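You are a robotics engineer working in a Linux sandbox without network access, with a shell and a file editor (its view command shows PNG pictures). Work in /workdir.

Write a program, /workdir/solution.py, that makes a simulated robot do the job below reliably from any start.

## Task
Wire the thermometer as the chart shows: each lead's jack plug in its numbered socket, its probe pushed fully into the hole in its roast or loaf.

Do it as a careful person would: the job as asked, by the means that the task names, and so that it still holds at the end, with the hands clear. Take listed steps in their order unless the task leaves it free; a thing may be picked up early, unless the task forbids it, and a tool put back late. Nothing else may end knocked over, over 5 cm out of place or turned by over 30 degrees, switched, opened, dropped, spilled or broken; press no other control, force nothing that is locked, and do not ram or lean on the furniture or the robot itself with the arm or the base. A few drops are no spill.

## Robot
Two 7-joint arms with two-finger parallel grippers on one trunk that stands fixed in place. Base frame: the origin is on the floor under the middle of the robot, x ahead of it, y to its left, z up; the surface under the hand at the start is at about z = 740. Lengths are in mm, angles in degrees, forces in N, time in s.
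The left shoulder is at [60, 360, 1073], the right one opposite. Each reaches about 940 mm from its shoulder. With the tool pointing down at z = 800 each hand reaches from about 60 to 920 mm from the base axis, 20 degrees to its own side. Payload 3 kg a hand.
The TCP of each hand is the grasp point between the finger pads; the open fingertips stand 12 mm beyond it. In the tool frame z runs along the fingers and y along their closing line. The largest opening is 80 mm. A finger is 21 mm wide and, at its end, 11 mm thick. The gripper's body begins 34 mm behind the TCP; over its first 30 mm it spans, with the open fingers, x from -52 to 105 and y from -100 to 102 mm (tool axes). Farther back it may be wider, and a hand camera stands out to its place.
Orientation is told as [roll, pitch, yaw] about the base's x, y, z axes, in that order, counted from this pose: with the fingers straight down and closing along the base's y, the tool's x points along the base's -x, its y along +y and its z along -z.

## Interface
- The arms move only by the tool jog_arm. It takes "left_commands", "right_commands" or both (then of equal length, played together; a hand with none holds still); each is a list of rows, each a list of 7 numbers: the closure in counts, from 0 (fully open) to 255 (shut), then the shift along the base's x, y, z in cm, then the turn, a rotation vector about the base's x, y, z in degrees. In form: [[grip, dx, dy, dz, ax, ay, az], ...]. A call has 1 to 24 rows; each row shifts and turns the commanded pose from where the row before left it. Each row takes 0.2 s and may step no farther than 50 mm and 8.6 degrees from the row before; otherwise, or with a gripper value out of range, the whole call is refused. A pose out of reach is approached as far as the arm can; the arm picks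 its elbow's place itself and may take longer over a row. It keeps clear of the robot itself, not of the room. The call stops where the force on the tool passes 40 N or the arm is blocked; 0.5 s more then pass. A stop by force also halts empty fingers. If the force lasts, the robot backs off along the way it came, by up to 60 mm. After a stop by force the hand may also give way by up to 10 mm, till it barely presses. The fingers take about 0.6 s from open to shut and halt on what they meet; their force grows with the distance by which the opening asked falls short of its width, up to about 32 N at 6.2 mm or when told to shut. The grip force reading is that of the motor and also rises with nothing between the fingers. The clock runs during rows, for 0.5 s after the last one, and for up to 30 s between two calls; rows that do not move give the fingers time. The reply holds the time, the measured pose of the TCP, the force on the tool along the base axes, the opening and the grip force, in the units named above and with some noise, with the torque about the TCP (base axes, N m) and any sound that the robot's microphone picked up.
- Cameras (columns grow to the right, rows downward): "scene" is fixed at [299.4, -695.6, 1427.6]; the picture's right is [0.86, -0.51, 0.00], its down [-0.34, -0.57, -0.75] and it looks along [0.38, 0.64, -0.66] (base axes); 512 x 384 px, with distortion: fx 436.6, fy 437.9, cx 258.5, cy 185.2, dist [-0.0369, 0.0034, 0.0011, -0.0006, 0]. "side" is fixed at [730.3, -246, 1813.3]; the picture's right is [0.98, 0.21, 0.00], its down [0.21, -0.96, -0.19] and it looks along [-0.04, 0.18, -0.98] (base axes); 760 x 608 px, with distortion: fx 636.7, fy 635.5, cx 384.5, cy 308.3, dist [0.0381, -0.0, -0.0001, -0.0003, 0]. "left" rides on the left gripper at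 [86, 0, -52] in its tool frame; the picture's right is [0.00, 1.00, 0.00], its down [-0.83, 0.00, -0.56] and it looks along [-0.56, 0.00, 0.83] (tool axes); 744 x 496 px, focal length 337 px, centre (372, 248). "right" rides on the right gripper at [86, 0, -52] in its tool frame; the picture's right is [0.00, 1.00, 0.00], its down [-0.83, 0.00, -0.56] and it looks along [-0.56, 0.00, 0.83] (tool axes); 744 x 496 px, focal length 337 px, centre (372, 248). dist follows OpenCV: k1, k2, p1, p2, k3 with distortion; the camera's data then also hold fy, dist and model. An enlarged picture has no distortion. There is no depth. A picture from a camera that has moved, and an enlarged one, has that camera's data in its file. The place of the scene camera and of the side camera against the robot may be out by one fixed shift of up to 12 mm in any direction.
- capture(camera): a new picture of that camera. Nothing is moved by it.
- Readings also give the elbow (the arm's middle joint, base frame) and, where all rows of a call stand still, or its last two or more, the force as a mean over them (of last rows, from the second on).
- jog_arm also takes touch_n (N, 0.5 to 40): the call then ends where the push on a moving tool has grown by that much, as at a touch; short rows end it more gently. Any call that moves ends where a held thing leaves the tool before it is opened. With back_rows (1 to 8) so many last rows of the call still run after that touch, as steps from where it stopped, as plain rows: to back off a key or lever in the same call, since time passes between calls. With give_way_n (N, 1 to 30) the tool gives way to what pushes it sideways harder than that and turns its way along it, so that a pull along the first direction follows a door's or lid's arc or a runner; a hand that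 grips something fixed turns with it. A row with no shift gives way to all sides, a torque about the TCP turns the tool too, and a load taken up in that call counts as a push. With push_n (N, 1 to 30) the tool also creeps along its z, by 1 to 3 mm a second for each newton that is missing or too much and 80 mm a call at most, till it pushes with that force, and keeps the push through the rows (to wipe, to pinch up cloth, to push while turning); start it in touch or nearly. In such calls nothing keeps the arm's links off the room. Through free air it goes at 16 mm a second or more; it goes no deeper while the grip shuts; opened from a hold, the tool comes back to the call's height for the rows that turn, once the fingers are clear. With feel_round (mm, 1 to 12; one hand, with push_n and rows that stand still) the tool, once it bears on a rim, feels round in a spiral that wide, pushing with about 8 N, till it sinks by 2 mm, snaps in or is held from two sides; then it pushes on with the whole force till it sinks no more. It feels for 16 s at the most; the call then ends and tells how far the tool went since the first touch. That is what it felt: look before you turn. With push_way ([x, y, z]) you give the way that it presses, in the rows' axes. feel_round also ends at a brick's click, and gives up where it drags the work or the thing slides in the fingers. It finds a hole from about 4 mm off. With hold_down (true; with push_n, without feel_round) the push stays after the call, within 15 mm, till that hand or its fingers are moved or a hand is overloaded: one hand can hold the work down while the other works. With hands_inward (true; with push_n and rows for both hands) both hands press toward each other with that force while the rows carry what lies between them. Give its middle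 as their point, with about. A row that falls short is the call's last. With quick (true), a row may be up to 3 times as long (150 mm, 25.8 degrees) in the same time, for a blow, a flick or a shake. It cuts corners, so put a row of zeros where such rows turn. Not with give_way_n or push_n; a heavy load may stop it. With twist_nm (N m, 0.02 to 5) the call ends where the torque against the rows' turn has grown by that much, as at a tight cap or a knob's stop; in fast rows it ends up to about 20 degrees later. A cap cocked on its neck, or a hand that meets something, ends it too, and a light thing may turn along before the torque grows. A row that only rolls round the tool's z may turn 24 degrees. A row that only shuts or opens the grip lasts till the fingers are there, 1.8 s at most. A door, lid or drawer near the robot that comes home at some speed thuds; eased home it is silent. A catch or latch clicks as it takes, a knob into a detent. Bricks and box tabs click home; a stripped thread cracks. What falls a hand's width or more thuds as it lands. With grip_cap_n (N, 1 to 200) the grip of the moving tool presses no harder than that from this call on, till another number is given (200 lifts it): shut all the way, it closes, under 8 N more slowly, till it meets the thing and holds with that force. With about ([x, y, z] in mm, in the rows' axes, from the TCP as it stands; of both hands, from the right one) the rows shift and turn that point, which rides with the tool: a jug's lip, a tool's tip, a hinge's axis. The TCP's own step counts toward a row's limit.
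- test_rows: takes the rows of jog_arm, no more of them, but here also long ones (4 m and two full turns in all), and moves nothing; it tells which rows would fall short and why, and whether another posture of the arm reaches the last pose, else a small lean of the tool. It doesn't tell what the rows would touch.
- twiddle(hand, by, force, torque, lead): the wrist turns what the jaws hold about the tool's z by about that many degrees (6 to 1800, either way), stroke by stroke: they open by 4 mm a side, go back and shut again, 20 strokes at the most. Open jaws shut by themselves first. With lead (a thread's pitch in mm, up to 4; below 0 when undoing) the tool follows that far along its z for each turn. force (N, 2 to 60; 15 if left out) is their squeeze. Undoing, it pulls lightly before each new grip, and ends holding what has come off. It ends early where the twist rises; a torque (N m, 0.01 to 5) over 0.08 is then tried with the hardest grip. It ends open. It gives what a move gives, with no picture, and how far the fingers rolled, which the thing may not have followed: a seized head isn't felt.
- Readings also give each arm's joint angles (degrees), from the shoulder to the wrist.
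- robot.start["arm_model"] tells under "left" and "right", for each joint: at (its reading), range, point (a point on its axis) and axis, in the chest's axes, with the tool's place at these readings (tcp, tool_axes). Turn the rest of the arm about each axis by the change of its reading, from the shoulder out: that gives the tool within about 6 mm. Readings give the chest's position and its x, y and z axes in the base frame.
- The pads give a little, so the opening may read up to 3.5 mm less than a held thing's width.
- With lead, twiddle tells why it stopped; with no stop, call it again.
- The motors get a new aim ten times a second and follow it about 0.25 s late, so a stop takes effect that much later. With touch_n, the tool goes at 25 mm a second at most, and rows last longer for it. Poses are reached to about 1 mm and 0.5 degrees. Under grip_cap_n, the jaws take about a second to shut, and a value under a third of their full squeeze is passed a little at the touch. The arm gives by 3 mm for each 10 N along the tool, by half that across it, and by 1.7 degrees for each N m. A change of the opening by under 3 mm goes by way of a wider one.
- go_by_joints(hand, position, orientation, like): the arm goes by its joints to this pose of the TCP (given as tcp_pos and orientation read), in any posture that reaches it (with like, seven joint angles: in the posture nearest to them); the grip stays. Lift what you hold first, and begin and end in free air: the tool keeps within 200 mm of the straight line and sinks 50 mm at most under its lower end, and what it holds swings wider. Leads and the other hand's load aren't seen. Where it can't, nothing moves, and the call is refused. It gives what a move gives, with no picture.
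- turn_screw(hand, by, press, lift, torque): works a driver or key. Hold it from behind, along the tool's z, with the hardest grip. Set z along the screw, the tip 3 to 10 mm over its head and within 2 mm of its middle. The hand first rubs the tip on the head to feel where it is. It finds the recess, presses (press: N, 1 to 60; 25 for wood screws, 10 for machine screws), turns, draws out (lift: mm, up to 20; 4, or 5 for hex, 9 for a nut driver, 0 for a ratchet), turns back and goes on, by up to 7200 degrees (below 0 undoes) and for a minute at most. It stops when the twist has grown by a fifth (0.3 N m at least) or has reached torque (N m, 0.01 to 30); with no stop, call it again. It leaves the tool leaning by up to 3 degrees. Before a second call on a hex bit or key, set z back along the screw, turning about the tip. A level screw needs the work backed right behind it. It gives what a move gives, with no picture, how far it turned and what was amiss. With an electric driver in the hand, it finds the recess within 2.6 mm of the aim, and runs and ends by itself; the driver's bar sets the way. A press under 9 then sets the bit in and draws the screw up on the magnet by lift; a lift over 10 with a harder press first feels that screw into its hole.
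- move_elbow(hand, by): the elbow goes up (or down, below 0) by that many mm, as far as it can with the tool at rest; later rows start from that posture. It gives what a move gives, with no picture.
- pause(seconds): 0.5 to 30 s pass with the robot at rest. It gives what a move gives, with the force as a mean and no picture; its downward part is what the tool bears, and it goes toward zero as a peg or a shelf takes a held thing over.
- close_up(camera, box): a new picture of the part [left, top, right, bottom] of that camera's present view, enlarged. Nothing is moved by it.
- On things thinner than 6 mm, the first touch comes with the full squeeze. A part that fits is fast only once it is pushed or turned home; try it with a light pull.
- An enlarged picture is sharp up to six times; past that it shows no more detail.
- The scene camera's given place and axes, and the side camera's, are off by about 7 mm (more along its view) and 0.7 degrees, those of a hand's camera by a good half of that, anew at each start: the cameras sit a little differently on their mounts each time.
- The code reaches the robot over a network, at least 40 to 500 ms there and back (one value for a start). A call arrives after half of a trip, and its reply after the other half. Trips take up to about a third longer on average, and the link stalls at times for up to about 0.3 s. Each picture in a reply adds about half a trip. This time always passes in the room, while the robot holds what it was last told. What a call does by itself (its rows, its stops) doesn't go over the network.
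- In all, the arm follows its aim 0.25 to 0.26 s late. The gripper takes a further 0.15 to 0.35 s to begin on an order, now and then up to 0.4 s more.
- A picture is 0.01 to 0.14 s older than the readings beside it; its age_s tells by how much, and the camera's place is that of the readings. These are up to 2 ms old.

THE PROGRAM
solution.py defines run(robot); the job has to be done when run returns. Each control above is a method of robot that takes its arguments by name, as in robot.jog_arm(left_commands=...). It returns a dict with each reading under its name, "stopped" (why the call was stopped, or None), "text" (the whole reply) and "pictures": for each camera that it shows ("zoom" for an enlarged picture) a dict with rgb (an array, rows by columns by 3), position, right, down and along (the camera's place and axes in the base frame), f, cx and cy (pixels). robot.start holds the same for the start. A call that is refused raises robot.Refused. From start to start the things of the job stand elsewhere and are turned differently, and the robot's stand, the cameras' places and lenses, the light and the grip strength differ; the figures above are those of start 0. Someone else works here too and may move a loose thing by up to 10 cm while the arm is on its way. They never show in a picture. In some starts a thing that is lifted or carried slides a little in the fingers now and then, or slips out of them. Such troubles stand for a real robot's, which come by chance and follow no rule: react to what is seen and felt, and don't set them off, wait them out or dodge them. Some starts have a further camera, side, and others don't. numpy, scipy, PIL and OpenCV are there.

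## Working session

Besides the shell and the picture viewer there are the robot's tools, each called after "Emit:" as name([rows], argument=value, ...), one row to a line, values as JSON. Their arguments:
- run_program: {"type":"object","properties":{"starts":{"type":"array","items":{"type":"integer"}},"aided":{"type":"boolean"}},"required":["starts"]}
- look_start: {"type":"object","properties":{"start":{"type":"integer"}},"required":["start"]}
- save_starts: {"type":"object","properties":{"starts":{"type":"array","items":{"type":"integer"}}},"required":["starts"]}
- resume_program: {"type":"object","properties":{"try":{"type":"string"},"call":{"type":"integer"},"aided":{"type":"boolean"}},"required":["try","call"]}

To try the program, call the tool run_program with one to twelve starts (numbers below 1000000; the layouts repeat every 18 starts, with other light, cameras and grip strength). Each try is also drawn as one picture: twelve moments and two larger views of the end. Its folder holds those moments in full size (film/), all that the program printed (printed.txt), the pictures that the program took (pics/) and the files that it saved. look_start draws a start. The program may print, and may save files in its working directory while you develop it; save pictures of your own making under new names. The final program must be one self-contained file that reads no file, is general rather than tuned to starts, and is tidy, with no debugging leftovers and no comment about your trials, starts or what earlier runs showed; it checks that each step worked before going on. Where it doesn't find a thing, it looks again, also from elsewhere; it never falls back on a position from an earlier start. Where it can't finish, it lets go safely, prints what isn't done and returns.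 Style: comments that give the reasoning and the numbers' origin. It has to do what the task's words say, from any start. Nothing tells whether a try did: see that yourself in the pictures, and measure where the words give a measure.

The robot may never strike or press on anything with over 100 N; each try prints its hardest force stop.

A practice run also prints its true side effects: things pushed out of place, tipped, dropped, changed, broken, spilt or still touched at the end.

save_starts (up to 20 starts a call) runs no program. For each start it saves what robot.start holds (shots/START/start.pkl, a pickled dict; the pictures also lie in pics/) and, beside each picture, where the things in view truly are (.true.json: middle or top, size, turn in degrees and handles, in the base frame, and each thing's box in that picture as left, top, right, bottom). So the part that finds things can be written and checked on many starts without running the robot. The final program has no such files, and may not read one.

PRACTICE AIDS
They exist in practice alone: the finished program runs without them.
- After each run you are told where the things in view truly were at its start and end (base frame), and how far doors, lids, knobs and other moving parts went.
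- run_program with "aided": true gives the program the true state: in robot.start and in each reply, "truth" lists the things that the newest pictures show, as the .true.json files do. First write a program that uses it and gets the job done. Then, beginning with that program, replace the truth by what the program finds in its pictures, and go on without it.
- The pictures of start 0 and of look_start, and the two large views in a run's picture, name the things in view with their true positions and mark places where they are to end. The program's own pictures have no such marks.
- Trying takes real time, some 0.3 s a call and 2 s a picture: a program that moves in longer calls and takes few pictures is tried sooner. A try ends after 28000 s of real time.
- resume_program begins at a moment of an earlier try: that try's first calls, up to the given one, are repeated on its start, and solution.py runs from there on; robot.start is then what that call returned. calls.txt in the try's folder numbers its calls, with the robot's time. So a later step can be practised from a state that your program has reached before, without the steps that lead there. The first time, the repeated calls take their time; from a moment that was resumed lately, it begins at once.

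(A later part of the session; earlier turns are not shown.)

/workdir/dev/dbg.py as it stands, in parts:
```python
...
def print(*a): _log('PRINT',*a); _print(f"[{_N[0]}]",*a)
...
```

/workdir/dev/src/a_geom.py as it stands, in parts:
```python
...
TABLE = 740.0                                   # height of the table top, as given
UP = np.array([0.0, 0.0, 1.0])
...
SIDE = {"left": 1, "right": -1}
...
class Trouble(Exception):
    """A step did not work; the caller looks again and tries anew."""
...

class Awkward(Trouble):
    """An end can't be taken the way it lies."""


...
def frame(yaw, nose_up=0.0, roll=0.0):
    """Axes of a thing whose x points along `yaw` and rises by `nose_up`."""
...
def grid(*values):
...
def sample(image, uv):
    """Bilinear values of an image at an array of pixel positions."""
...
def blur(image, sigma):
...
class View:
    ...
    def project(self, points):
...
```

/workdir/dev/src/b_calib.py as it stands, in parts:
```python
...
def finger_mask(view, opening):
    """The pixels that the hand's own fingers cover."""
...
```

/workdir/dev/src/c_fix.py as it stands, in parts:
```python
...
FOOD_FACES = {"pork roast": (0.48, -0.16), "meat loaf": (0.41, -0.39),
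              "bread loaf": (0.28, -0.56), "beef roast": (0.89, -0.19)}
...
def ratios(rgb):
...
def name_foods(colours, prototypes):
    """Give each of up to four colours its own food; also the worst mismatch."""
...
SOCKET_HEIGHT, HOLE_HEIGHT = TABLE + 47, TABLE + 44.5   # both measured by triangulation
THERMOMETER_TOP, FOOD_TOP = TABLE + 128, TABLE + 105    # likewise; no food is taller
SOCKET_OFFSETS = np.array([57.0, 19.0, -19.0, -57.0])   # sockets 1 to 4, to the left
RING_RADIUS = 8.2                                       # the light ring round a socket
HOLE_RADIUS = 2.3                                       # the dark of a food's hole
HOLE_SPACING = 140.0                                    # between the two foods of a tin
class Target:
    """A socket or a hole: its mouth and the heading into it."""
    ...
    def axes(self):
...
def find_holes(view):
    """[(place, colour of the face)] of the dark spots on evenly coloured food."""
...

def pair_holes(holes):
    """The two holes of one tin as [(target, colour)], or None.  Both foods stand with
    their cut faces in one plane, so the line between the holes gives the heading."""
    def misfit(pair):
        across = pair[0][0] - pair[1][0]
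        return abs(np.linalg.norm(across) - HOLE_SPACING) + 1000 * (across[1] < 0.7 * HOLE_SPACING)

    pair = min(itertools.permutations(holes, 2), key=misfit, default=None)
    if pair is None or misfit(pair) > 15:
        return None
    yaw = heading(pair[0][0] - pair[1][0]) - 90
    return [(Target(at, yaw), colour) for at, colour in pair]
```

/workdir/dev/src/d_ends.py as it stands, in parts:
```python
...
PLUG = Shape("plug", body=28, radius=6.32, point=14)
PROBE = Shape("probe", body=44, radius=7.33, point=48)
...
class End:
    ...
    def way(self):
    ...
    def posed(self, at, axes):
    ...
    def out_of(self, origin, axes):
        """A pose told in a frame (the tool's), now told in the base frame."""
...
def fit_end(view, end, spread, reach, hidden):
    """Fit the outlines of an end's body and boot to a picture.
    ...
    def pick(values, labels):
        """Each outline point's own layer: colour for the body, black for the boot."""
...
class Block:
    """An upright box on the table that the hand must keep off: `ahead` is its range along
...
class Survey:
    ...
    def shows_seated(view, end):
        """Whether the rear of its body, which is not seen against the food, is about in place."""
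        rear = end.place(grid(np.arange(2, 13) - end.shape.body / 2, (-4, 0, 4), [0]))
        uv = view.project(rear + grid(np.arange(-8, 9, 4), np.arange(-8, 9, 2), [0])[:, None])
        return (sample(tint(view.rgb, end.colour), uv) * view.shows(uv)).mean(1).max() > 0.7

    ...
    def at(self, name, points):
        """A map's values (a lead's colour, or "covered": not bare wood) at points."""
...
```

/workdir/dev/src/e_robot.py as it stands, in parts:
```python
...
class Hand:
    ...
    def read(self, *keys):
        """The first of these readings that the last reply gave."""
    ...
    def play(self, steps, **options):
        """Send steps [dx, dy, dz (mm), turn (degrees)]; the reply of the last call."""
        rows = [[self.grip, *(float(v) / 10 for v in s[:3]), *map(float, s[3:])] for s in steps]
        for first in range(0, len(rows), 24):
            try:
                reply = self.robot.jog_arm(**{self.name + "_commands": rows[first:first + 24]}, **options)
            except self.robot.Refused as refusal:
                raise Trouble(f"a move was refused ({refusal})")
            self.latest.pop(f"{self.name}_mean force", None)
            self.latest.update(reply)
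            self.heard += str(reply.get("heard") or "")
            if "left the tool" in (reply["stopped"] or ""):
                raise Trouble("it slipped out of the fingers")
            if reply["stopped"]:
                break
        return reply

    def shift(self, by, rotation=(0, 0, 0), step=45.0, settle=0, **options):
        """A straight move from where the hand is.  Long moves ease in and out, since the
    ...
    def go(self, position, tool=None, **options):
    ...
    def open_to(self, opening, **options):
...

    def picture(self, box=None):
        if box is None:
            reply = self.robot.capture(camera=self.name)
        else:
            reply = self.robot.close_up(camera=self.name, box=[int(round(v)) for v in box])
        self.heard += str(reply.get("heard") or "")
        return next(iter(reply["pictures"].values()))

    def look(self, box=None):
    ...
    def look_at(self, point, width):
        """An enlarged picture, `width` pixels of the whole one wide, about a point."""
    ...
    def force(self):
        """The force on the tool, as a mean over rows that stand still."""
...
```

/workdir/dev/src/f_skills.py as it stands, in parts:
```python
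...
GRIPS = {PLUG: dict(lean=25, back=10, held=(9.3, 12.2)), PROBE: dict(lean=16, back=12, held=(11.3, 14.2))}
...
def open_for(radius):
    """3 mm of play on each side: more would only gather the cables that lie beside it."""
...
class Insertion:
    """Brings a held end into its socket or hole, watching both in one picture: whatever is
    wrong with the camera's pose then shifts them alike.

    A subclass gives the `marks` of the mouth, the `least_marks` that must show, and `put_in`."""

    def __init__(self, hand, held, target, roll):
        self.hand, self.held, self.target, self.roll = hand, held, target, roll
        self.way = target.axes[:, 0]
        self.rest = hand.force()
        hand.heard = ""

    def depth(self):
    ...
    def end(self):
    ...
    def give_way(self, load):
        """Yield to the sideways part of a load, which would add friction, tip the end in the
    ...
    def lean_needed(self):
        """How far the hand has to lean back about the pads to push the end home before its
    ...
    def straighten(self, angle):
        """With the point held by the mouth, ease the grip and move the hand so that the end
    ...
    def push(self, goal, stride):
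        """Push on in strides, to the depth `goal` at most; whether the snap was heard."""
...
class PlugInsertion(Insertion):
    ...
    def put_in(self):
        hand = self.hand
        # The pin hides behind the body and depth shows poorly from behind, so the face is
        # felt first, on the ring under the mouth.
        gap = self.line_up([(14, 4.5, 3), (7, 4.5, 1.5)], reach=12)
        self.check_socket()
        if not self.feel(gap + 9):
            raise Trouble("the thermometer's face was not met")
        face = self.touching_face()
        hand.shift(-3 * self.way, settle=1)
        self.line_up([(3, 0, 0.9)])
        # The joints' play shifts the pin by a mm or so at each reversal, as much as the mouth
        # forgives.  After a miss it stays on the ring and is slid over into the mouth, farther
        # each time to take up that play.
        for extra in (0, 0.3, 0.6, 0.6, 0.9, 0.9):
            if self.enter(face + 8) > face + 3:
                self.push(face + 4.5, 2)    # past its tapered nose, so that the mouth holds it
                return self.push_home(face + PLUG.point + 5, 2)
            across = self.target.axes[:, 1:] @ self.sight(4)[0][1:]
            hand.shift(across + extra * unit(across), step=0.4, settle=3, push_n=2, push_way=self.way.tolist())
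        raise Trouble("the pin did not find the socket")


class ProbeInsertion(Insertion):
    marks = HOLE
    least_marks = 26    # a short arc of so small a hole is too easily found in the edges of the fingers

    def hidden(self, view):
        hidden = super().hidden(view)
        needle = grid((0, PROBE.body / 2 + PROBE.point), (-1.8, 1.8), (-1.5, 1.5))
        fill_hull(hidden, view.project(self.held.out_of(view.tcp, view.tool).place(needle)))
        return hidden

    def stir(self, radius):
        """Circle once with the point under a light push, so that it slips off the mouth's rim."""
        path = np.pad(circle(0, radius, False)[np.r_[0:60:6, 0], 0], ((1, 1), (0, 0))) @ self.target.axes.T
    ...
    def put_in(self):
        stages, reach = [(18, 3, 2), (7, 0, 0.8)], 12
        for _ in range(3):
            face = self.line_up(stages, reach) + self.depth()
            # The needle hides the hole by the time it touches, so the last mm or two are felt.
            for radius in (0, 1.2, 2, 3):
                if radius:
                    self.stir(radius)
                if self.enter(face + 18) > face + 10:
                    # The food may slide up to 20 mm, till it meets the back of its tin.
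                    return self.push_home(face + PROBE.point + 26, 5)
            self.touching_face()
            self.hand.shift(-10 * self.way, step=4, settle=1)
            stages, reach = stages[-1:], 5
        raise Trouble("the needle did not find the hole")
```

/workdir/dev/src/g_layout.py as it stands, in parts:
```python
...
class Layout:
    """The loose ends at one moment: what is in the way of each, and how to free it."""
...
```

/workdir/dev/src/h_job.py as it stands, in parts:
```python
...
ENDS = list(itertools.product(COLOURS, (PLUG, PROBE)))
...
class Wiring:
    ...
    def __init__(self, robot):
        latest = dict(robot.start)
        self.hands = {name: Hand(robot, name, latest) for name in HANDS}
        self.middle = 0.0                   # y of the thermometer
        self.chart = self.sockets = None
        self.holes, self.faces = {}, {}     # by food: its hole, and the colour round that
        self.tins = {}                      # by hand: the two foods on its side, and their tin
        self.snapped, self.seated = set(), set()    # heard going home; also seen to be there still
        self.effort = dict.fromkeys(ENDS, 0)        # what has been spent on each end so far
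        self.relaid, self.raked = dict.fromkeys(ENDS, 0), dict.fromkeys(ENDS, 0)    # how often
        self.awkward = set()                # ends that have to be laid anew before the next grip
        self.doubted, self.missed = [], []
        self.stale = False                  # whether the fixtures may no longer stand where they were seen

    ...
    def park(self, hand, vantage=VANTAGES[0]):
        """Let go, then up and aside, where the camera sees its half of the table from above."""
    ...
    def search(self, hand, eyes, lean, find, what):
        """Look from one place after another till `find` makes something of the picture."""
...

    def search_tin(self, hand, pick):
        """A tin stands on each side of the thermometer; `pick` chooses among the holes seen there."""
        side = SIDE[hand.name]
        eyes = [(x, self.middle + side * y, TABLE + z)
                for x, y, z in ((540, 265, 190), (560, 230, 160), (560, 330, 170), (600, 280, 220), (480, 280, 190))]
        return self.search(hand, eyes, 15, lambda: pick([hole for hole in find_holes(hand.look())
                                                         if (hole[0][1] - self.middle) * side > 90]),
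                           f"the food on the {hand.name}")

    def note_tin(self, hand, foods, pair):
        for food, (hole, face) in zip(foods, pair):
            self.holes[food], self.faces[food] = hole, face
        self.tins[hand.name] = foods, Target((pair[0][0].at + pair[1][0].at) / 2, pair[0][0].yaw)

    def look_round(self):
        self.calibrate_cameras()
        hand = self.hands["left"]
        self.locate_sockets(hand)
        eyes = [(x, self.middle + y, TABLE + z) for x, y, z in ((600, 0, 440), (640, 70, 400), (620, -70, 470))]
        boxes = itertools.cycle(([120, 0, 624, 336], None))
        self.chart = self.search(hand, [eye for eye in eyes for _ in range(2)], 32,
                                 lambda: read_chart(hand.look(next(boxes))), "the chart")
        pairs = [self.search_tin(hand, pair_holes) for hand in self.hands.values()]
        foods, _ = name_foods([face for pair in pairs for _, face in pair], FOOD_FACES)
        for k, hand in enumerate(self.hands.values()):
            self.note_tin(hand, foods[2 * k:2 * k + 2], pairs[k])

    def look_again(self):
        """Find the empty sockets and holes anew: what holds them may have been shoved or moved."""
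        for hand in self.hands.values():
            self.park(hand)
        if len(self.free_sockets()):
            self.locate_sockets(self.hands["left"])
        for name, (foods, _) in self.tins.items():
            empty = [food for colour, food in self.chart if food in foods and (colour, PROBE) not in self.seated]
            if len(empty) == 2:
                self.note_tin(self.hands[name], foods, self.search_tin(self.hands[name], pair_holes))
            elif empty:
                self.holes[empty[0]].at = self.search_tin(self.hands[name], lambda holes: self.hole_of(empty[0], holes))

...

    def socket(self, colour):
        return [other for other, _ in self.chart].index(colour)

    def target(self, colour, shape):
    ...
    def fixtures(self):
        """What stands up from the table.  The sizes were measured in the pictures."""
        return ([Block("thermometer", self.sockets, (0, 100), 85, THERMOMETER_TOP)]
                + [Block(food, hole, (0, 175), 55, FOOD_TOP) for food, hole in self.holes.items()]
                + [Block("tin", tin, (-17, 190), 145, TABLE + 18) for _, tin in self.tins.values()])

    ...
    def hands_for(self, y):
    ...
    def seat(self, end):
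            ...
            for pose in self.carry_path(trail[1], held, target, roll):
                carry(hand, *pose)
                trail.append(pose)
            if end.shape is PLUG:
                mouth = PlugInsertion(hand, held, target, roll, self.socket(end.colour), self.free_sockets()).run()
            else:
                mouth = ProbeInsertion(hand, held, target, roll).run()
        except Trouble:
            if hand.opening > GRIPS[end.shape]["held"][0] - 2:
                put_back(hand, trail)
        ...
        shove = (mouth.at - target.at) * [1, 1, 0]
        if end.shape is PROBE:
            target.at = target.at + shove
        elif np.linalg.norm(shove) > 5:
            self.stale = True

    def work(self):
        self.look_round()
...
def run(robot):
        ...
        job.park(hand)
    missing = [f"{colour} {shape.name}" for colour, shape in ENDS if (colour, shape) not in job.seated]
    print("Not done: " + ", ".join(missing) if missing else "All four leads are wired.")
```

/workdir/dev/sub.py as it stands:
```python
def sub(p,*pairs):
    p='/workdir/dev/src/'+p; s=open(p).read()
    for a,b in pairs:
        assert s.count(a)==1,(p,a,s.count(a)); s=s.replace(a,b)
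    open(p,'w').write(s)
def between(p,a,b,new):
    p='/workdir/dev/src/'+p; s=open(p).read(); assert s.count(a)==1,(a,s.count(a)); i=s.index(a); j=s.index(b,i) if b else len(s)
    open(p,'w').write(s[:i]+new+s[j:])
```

```bash
cd /workdir && python3 - <<'E'
import sys; sys.path.insert(0,'/workdir/dev')
from sub import *
between('c_fix.py','def pair_holes(holes):',None,'''def pair_holes(holes):
    """The two holes of one tin, or None."""
    def misfit(pair):
        across = pair[0][0] - pair[1][0]
        return abs(np.linalg.norm(across) - HOLE_SPACING) + 1000 * (abs(across[1]) < 0.7 * HOLE_SPACING)

    pair = min(itertools.combinations(holes, 2), key=misfit, default=None)
    return None if pair is None or misfit(pair) > 15 else pair


def find_rim(view, hole):
    """The tin's front rim before a hole.  The food stands square to it, and it gives the
    sharpest long edges there: the first is from its light top to the shade inside."""
    grey = blur(np.log(view.rgb.max(2) + 20.0), 0.8)
    aheads, foot = np.arange(-60.0, 0), np.r_[hole[:2], RIM_HEIGHT]
    band = grid(aheads, np.arange(-110, 111, 4), [0])

    def falls(yaw):
        shades = sample(grey, view.project(foot + band @ frame(yaw).T))
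        return -np.gradient(shades.reshape(len(aheads), -1).mean(1))

    yaw = max(np.arange(-30, 30, 0.25), key=lambda yaw: (falls(yaw) ** 2).sum())
    first = (falls(yaw) > 0.7 * falls(yaw).max()).argmax()
    return Target(foot + frame(yaw)[:, 0] * aheads[first], yaw)
''')
sub('c_fix.py',('''THERMOMETER_TOP, FOOD_TOP = TABLE + 128, TABLE + 105    # likewise; no food is taller
''','''THERMOMETER_TOP, FOOD_TOP = TABLE + 128, TABLE + 105    # likewise; no food is taller
RIM_HEIGHT = TABLE + 18                                 # of the tins
'''))
sub('d_ends.py',('grid(np.arange(-8, 9, 4), np.arange(-8, 9, 2), [0])[:, None]','grid(np.arange(-8, 13, 4), np.arange(-8, 9, 2), [0])[:, None]'))
sub('h_job.py',
('''        self.holes, self.faces = {}, {}     # by food: its hole, and the colour round that
        self.tins = {}                      # by hand: the two foods on its side, and their tin
        self.snapped, self.seated = set(), set()    # heard going home; also seen to be there still
''','''        self.holes, self.faces, self.rims = {}, {}, {}  # by food: its hole, the colour round that, its tin
        self.snapped = set()                # ends that were heard going home
        self.seated, self.unseen = set(), set()     # those not found loose since; of them, those out of sight
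'''),
('''        pairs = [self.search_tin(hand, pair_holes) for hand in self.hands.values()]
        foods, _ = name_foods([face for pair in pairs for _, face in pair], FOOD_FACES)
        for k, hand in enumerate(self.hands.values()):
            self.note_tin(hand, foods[2 * k:2 * k + 2], pairs[k])
''','''        sights = [self.search_tin(hand, pair_holes) for hand in self.hands.values()]
        holes = [(hole, view) for pair, view in sights for hole in pair]
        foods, _ = name_foods([face for (_, face), _ in holes], FOOD_FACES)
        for food, (hole, view) in zip(foods, holes):
            self.note_hole(food, hole, view)
'''),
('''                + [Block("tin", tin, (-17, 190), 145, TABLE + 18) for _, tin in self.tins.values()])''',
 '''                + [Block("tin", rim, (-3, 200), 75, RIM_HEIGHT) for rim in self.rims.values()])'''),
('''            self.park(hand)
        return Layout(survey, loose''','''            self.park(hand)
        self.unseen = self.snapped - self.seated - {end.key for end in loose}
        self.seated |= self.unseen
        return Layout(survey, loose'''),
('''        if end.shape is PROBE:
            target.at = target.at + shove
        elif np.linalg.norm(shove) > 5:
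            self.stale = True
''','''        if np.linalg.norm(shove) > 5:
            (target if end.shape is PROBE else self.sockets).at += shove
            self.stale = True
'''),
('''    missing = [f"{colour} {shape.name}" for colour, shape in ENDS if (colour, shape) not in job.seated]
    print("Not done: " + ", ".join(missing) if missing else "All four leads are wired.")
''','''    for colour, shape in ENDS:
        if (colour, shape) not in job.seated:
            print(f"Not done: the {colour} {shape.name}")
        elif (colour, shape) in job.unseen:
            print(f"The {colour} {shape.name} snapped home, but does not show in its place now")
    if len(job.seated - job.unseen) == len(ENDS):
        print("All four leads are wired.")
'''))
between('h_job.py','    def search_tin(self, hand, pick):','    def look_round','''    def search_tin(self, hand, pick):
        """A tin stands on each side of the thermometer; `pick` chooses among the holes seen there.
        Returns its choice and the picture."""
        side = SIDE[hand.name]
        eyes = [(x, self.middle + side * y, TABLE + z)
                for x, y, z in ((540, 265, 190), (560, 230, 160), (560, 330, 170), (600, 280, 220), (480, 280, 190))]

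        def find():
            view = hand.look()
            choice = pick([hole for hole in find_holes(view) if (hole[0][1] - self.middle) * side > 90])
            return choice and (choice, view)

        return self.search(hand, eyes, 15, find, f"the food on the {hand.name}")

    def note_hole(self, food, hole, view):
        at, self.faces[food] = hole
        self.rims[food] = find_rim(view, at)
        self.holes[food] = Target(at, self.rims[food].yaw)

''')
between('h_job.py','        for name, (foods, _) in self.tins.items():','    def socket(self, colour):','''        for colour, food in self.chart:
            if (colour, PROBE) not in self.seated:
                hand = self.hands_for(self.holes[food].at[1])[0]
                self.note_hole(food, *self.search_tin(hand, lambda holes: self.hole_of(food, holes)))

    def hole_of(self, food, holes):
        """Which of these holes is the food's, or None.  The faces' hues differ by 0.2 or more."""
        alike = [hole for hole in holes if np.hypot(*np.subtract(ratios(hole[1]), ratios(self.faces[food]))) < 0.12]
        return min(alike, key=lambda hole: np.linalg.norm(hole[0] - self.holes[food].at), default=None)

''')
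sub('a_geom.py',('''class Awkward(Trouble):''','''class Slipped(Trouble):
    """An end has left the fingers."""


class Awkward(Trouble):'''))
sub('e_robot.py',('raise Trouble("it slipped out of the fingers")','raise Slipped("it slipped out of the fingers")'),
('''    def picture(self, box=None):''','''    def squeeze(self, force):
        """Limit the grip's force from now on; 200 lifts the limit."""
        self.play([np.zeros(6)] * 4, grip_cap_n=force)

    def picture(self, box=None):'''))
E
grep -n "def give_way" -A140 dev/src/f_skills.py | sed -n 1,112p
```

```text
311:    def give_way(self, load):
312-        """Yield to the sideways part of a load, which would add friction, tip the end in the
313-        fingers or slide the work.  Returns whether there was any to speak of."""
314-        side = load - self.way * (load @ self.way)
315-        if np.linalg.norm(side) > 1.3:
316-            self.hand.shift(np.clip(side / 3, -1, 1), settle=1)
317-        return np.linalg.norm(side) > 1.3
318-
319-    def lean_needed(self):
320-        """How far the hand has to lean back about the pads to push the end home before its
321-        housing meets the face."""
322-        self.held = see_held(self.hand, self.held)[0]
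323-        for angle in range(0, 35, 2):
324-            if room_at_face(tipped(self.held, angle), self.target, self.held.shape.point, self.roll) > 5:
325-                return angle
326-        raise Trouble("it is held too near its point")
327-
328-    def straighten(self, angle):
329-        """With the point held by the mouth, ease the grip and move the hand so that the end
330-        lies level and the hand leans back by `angle` more."""
331-        hand = self.hand
332-        for _ in range(3):
333-            if not self.give_way(hand.force() - self.rest):
334-                break
335-        goal = tipped(self.held, angle)
336-        tool = holding_pose(goal, self.target, 0, self.roll)[1]
337-        back = max(0, (self.end().tip - self.target.at) @ self.way) / 2     # the middle of what is inside stays
338-        position = hand.tcp + hand.tool @ (self.held.tip - back * self.held.way) - tool @ (goal.tip - back * goal.way)
339-        try:
340-            hand.play([np.zeros(6)] * 4, grip_cap_n=2)
341-            hand.go(position, tool, step=3, settle=2)
342-        finally:
343-            hand.play([np.zeros(6)] * 4, grip_cap_n=200)
344-        self.held = goal
345-
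346-    def push(self, goal, stride):
347-        """Push on in strides, to the depth `goal` at most; whether the snap was heard."""
348-        hand, shoves = self.hand, 0
349-        while "snap" not in hand.heard and self.depth() < goal and shoves < 3:
350-            reply = hand.play([np.r_[self.way * stride / 4, 0, 0, 0]] * 4 + [np.zeros(6)] * 4)
351-            load = np.array(hand.read("mean force", "wrist_force")) - self.rest
352-            if "snap" not in hand.heard:
353-                self.give_way(load)
354-            if load @ self.way < -14 or reply["stopped"]:
355-                break
356-            shoves += load @ self.way < -7.5        # from there on a tin or the thermometer slides
357-        return "snap" in hand.heard
358-
359-    def rock(self, axis):
360-        """An end that is canted by 3 degrees or more jams short of home.  Rocked about the mouth
361-        under a push too light to slide the work, it slips on as it passes through the line."""
362-        steps = [np.r_[0, 0, 0, axis * way] for way in np.repeat((0.9, -0.9, -0.9, 0.9), 6)]
363-        self.hand.play(steps, push_n=6, push_way=self.way.tolist(), about=(self.target.at - self.hand.tcp).tolist())
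364-
365-    def push_home(self, goal, stride):
366-        # At the full lean the camera looks along the end and can't judge its tilt, so that last
367-        # step is kept short enough to be taken blind.
368-        angle = self.lean_needed()
369-        if angle > 14:
370-            self.straighten(angle - 8)
371-            angle = self.lean_needed()
372-        self.straighten(angle)
373-        left = self.target.axes[:, 1]
374-        for axis in (left, UP, -left):
375-            if self.push(goal, stride):
376-                return
377-            self.rock(axis)
378-            self.hand.shift(-2 * self.way, step=1, settle=1)
379-            self.straighten(0)          # in an eased grip it settles in line
380-            goal = self.depth() + 2 * stride + 6
381-        if not self.push(goal, stride):
382-            raise Trouble("it did not snap home")
383-
384-    def run(self):
385-        """Seat the end, or else draw it out again.  Returns the mouth, where it then is."""
386-        start = self.depth()
387-        try:
388-            self.put_in()
389-        except Trouble:
390-            self.hand.shift(-self.way * max(0, self.depth() - start), step=5, touch_n=12)
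391-            raise
392-        return Target(self.end().tip - self.way * self.held.shape.point, self.target.yaw)
393-
394-
395-class PlugInsertion(Insertion):
396-    """`socket` is the place in the row, from 0; `free` are the offsets of the empty sockets."""
397-
398-    least_marks = 12
399-
400-    def __init__(self, hand, held, target, roll, socket, free):
401-        super().__init__(hand, held, target, roll)
402-        self.socket, self.marks = socket, rings(free - SOCKET_OFFSETS[socket])
403-
404-    def hidden(self, view):
405-        leads = sum(tint(view.rgb, colour) for colour in COLOURS) > 0.8     # cables and seated plugs
406-        return super().hidden(view) | leads
407-
408-    def check_socket(self):
409-        """All rings look alike and the thermometer may have been moved, so count along the row."""
410-        view = self.hand.look()
411-        hidden = self.hidden(view)
412-        scores = [np.prod(fit_marks(view, self.target, rings(SOCKET_OFFSETS - own), (3, 2, 2, 4), 2, hidden)[1:])
413-                  for own in SOCKET_OFFSETS]
414-        if max(scores) > scores[self.socket] + 15:      # a ring in full view has 60 marks
415-            raise Trouble("it stands before another socket")
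416-
417-    def put_in(self):
418-        hand = self.hand
419-        # The pin hides behind the body and depth shows poorly from behind, so the face is
420-        # felt first, on the ring under the mouth.
421-        gap = self.line_up([(14, 4.5, 3), (7, 4.5, 1.5)], reach=12)
422-        self.check_socket()
```

```bash
cd /workdir && python3 - <<'E'
import sys; sys.path.insert(0,'/workdir/dev')
from sub import *
between('f_skills.py','    def give_way(self, load):','    def lean_needed','''    def give_way(self, load, least):
        """Yield to the sideways part of a load, which would add friction, tip the end in the
        fingers or slide the work.  Returns whether there was more of it than `least`."""
        side = load - self.way * (load @ self.way)
        if np.linalg.norm(side) > least:
            self.hand.shift(np.clip(side / 2.5, -1.2, 1.2), settle=1)
        return np.linalg.norm(side) > least

''')
sub('f_skills.py',
('if not self.give_way(hand.force() - self.rest):','if not self.give_way(hand.force() - self.rest, 1.3):'),
('''        try:
            hand.play([np.zeros(6)] * 4, grip_cap_n=2)
            hand.go(position, tool, step=3, settle=2)
        finally:
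            hand.play([np.zeros(6)] * 4, grip_cap_n=200)
''','''        hand.squeeze(2)
        hand.go(position, tool, step=3, settle=2)
'''),
('''    A subclass gives the `marks` of the mouth, the `least_marks` that must show, and `put_in`."""''',
'''    A subclass gives the `marks` of the mouth, the `least_marks` that must show, the `stride` of
    the push, the `slack` by which the work may retreat before it, and `start_in`."""'''),
('''    least_marks = 12

''','''    least_marks = 12
    stride, slack = 2, 5

'''),
('''    def put_in(self):
        hand = self.hand
        # The pin''','''    def start_in(self):
        hand = self.hand
        # The pin'''),
('''                self.push(face + 4.5, 2)    # past its tapered nose, so that the mouth holds it
                return self.push_home(face + PLUG.point + 5, 2)
''','''                self.push(face + 4.5)       # past its tapered nose, so that the mouth holds it
                return
'''),
('''in the edges of the fingers
''','''in the edges of the fingers
    stride, slack = 5, 26       # the food may slide by 20 mm, till it meets the back of its tin
'''),
('''    def put_in(self):
        stages''','''    def start_in(self):
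        stages'''),
('''                    # The food may slide up to 20 mm, till it meets the back of its tin.
                    return self.push_home(face + PROBE.point + 26, 5)
''','''                    return
'''))
between('f_skills.py','    def push(self, goal, stride):','class PlugInsertion','''    def push(self, goal):
        """Push on in strides, to the depth `goal` at most; whether the snap was heard."""
        hand, shoves, stride = self.hand, 0, self.stride
        while "snap" not in hand.heard and self.depth() < goal and shoves < 3:
            reply = hand.play([np.r_[self.way * stride / 4, 0, 0, 0]] * 4 + [np.zeros(6)] * 4)
            load = np.array(hand.read("mean force", "wrist_force")) - self.rest
            if "snap" not in hand.heard:
                self.give_way(load, 0.8)
            if load @ self.way < -14 or reply["stopped"]:
                break
            heavy = load @ self.way < -7.5          # from there on a tin or the thermometer slides
            shoves, stride = shoves + heavy, 2 if heavy else self.stride
        return "snap" in hand.heard

    def rock(self, axis):
        """An end that is canted by 3 degrees or more jams short of home.  Rocked about the mouth
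        under a push too light to slide the work, it slips on as it passes through the line."""
        steps = [np.r_[0, 0, 0, axis * way] for way in np.repeat((0.9, -0.9, -0.9, 0.9), 6)]
        self.hand.play(steps, push_n=6, push_way=self.way.tolist(), about=(self.target.at - self.hand.tcp).tolist())

    def push_home(self):
        # At the full lean the camera looks along the end and can't judge its tilt, so that last
        # step is kept short enough to be taken blind.
        angle = self.lean_needed()
        if angle > 14:
            self.straighten(angle - 8)
            angle = self.lean_needed()
        self.straighten(angle)
        # This grip bears the 6 to 8 N of the snap, yet lets the end pivot into line between the
        # pads; what is left of a cant then shows as a sideways load.
        self.hand.squeeze(6)
        goal = (self.hand.tcp + self.target.at - self.end().tip) @ self.way + self.held.shape.point + self.slack
        for axis in (self.target.axes[:, 1], UP):
            if self.push(goal):
                return
            self.rock(axis)
            goal = max(goal, self.depth() + 5)
        self.hand.squeeze(200)
        if not self.push(goal):
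            raise Trouble("it did not snap home")

    def regrip(self):
        """An end that has left the fingers may stick in its mouth: take hold of it there."""
        hand = self.hand
        hand.open_to(open_for(self.held.shape.radius))
        view = hand.look_at(self.end().at, 300)
        end, quality = fit_end(view, self.end(), (6, 2, 3, 3, 5), 8, finger_mask(view, hand.opening))
        if quality < 0.45:
            raise Trouble("it slipped out of the fingers")
        self.held = self.held.posed(self.held.at - 2 * self.held.way, self.held.axes)       # a longer hold
        hand.shift(end.at - self.held.out_of(view.tcp, view.tool).at, step=2, settle=2, touch_n=4)
        hand.open_to(0, grip_cap_n=200)

    def run(self):
        """Seat the end, or else draw it out again.  Returns the mouth, where it then is."""
        start = self.depth()
        try:
            try:
                self.start_in()
                self.push_home()
            except Slipped:
                self.regrip()
                self.push_home()
            finally:
                self.hand.squeeze(200)
        except Trouble:
            self.hand.shift(-self.way * max(0, self.depth() - start), step=5, touch_n=12)
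            raise
        return Target(self.end().tip - self.way * self.held.shape.point, self.target.yaw)


''')
sub('h_job.py',('if hand.opening > GRIPS[end.shape]["held"][0] - 2:','if hand.holds(end.shape):'))
E
grep -n "held\"\]" dev/src/*.py
```

```text
dev/src/f_skills.py:97:    low, high = GRIPS[end.shape]["held"]
dev/src/f_skills.py:112:    if hand.opening < GRIPS[held.shape]["held"][0] - 2:
```

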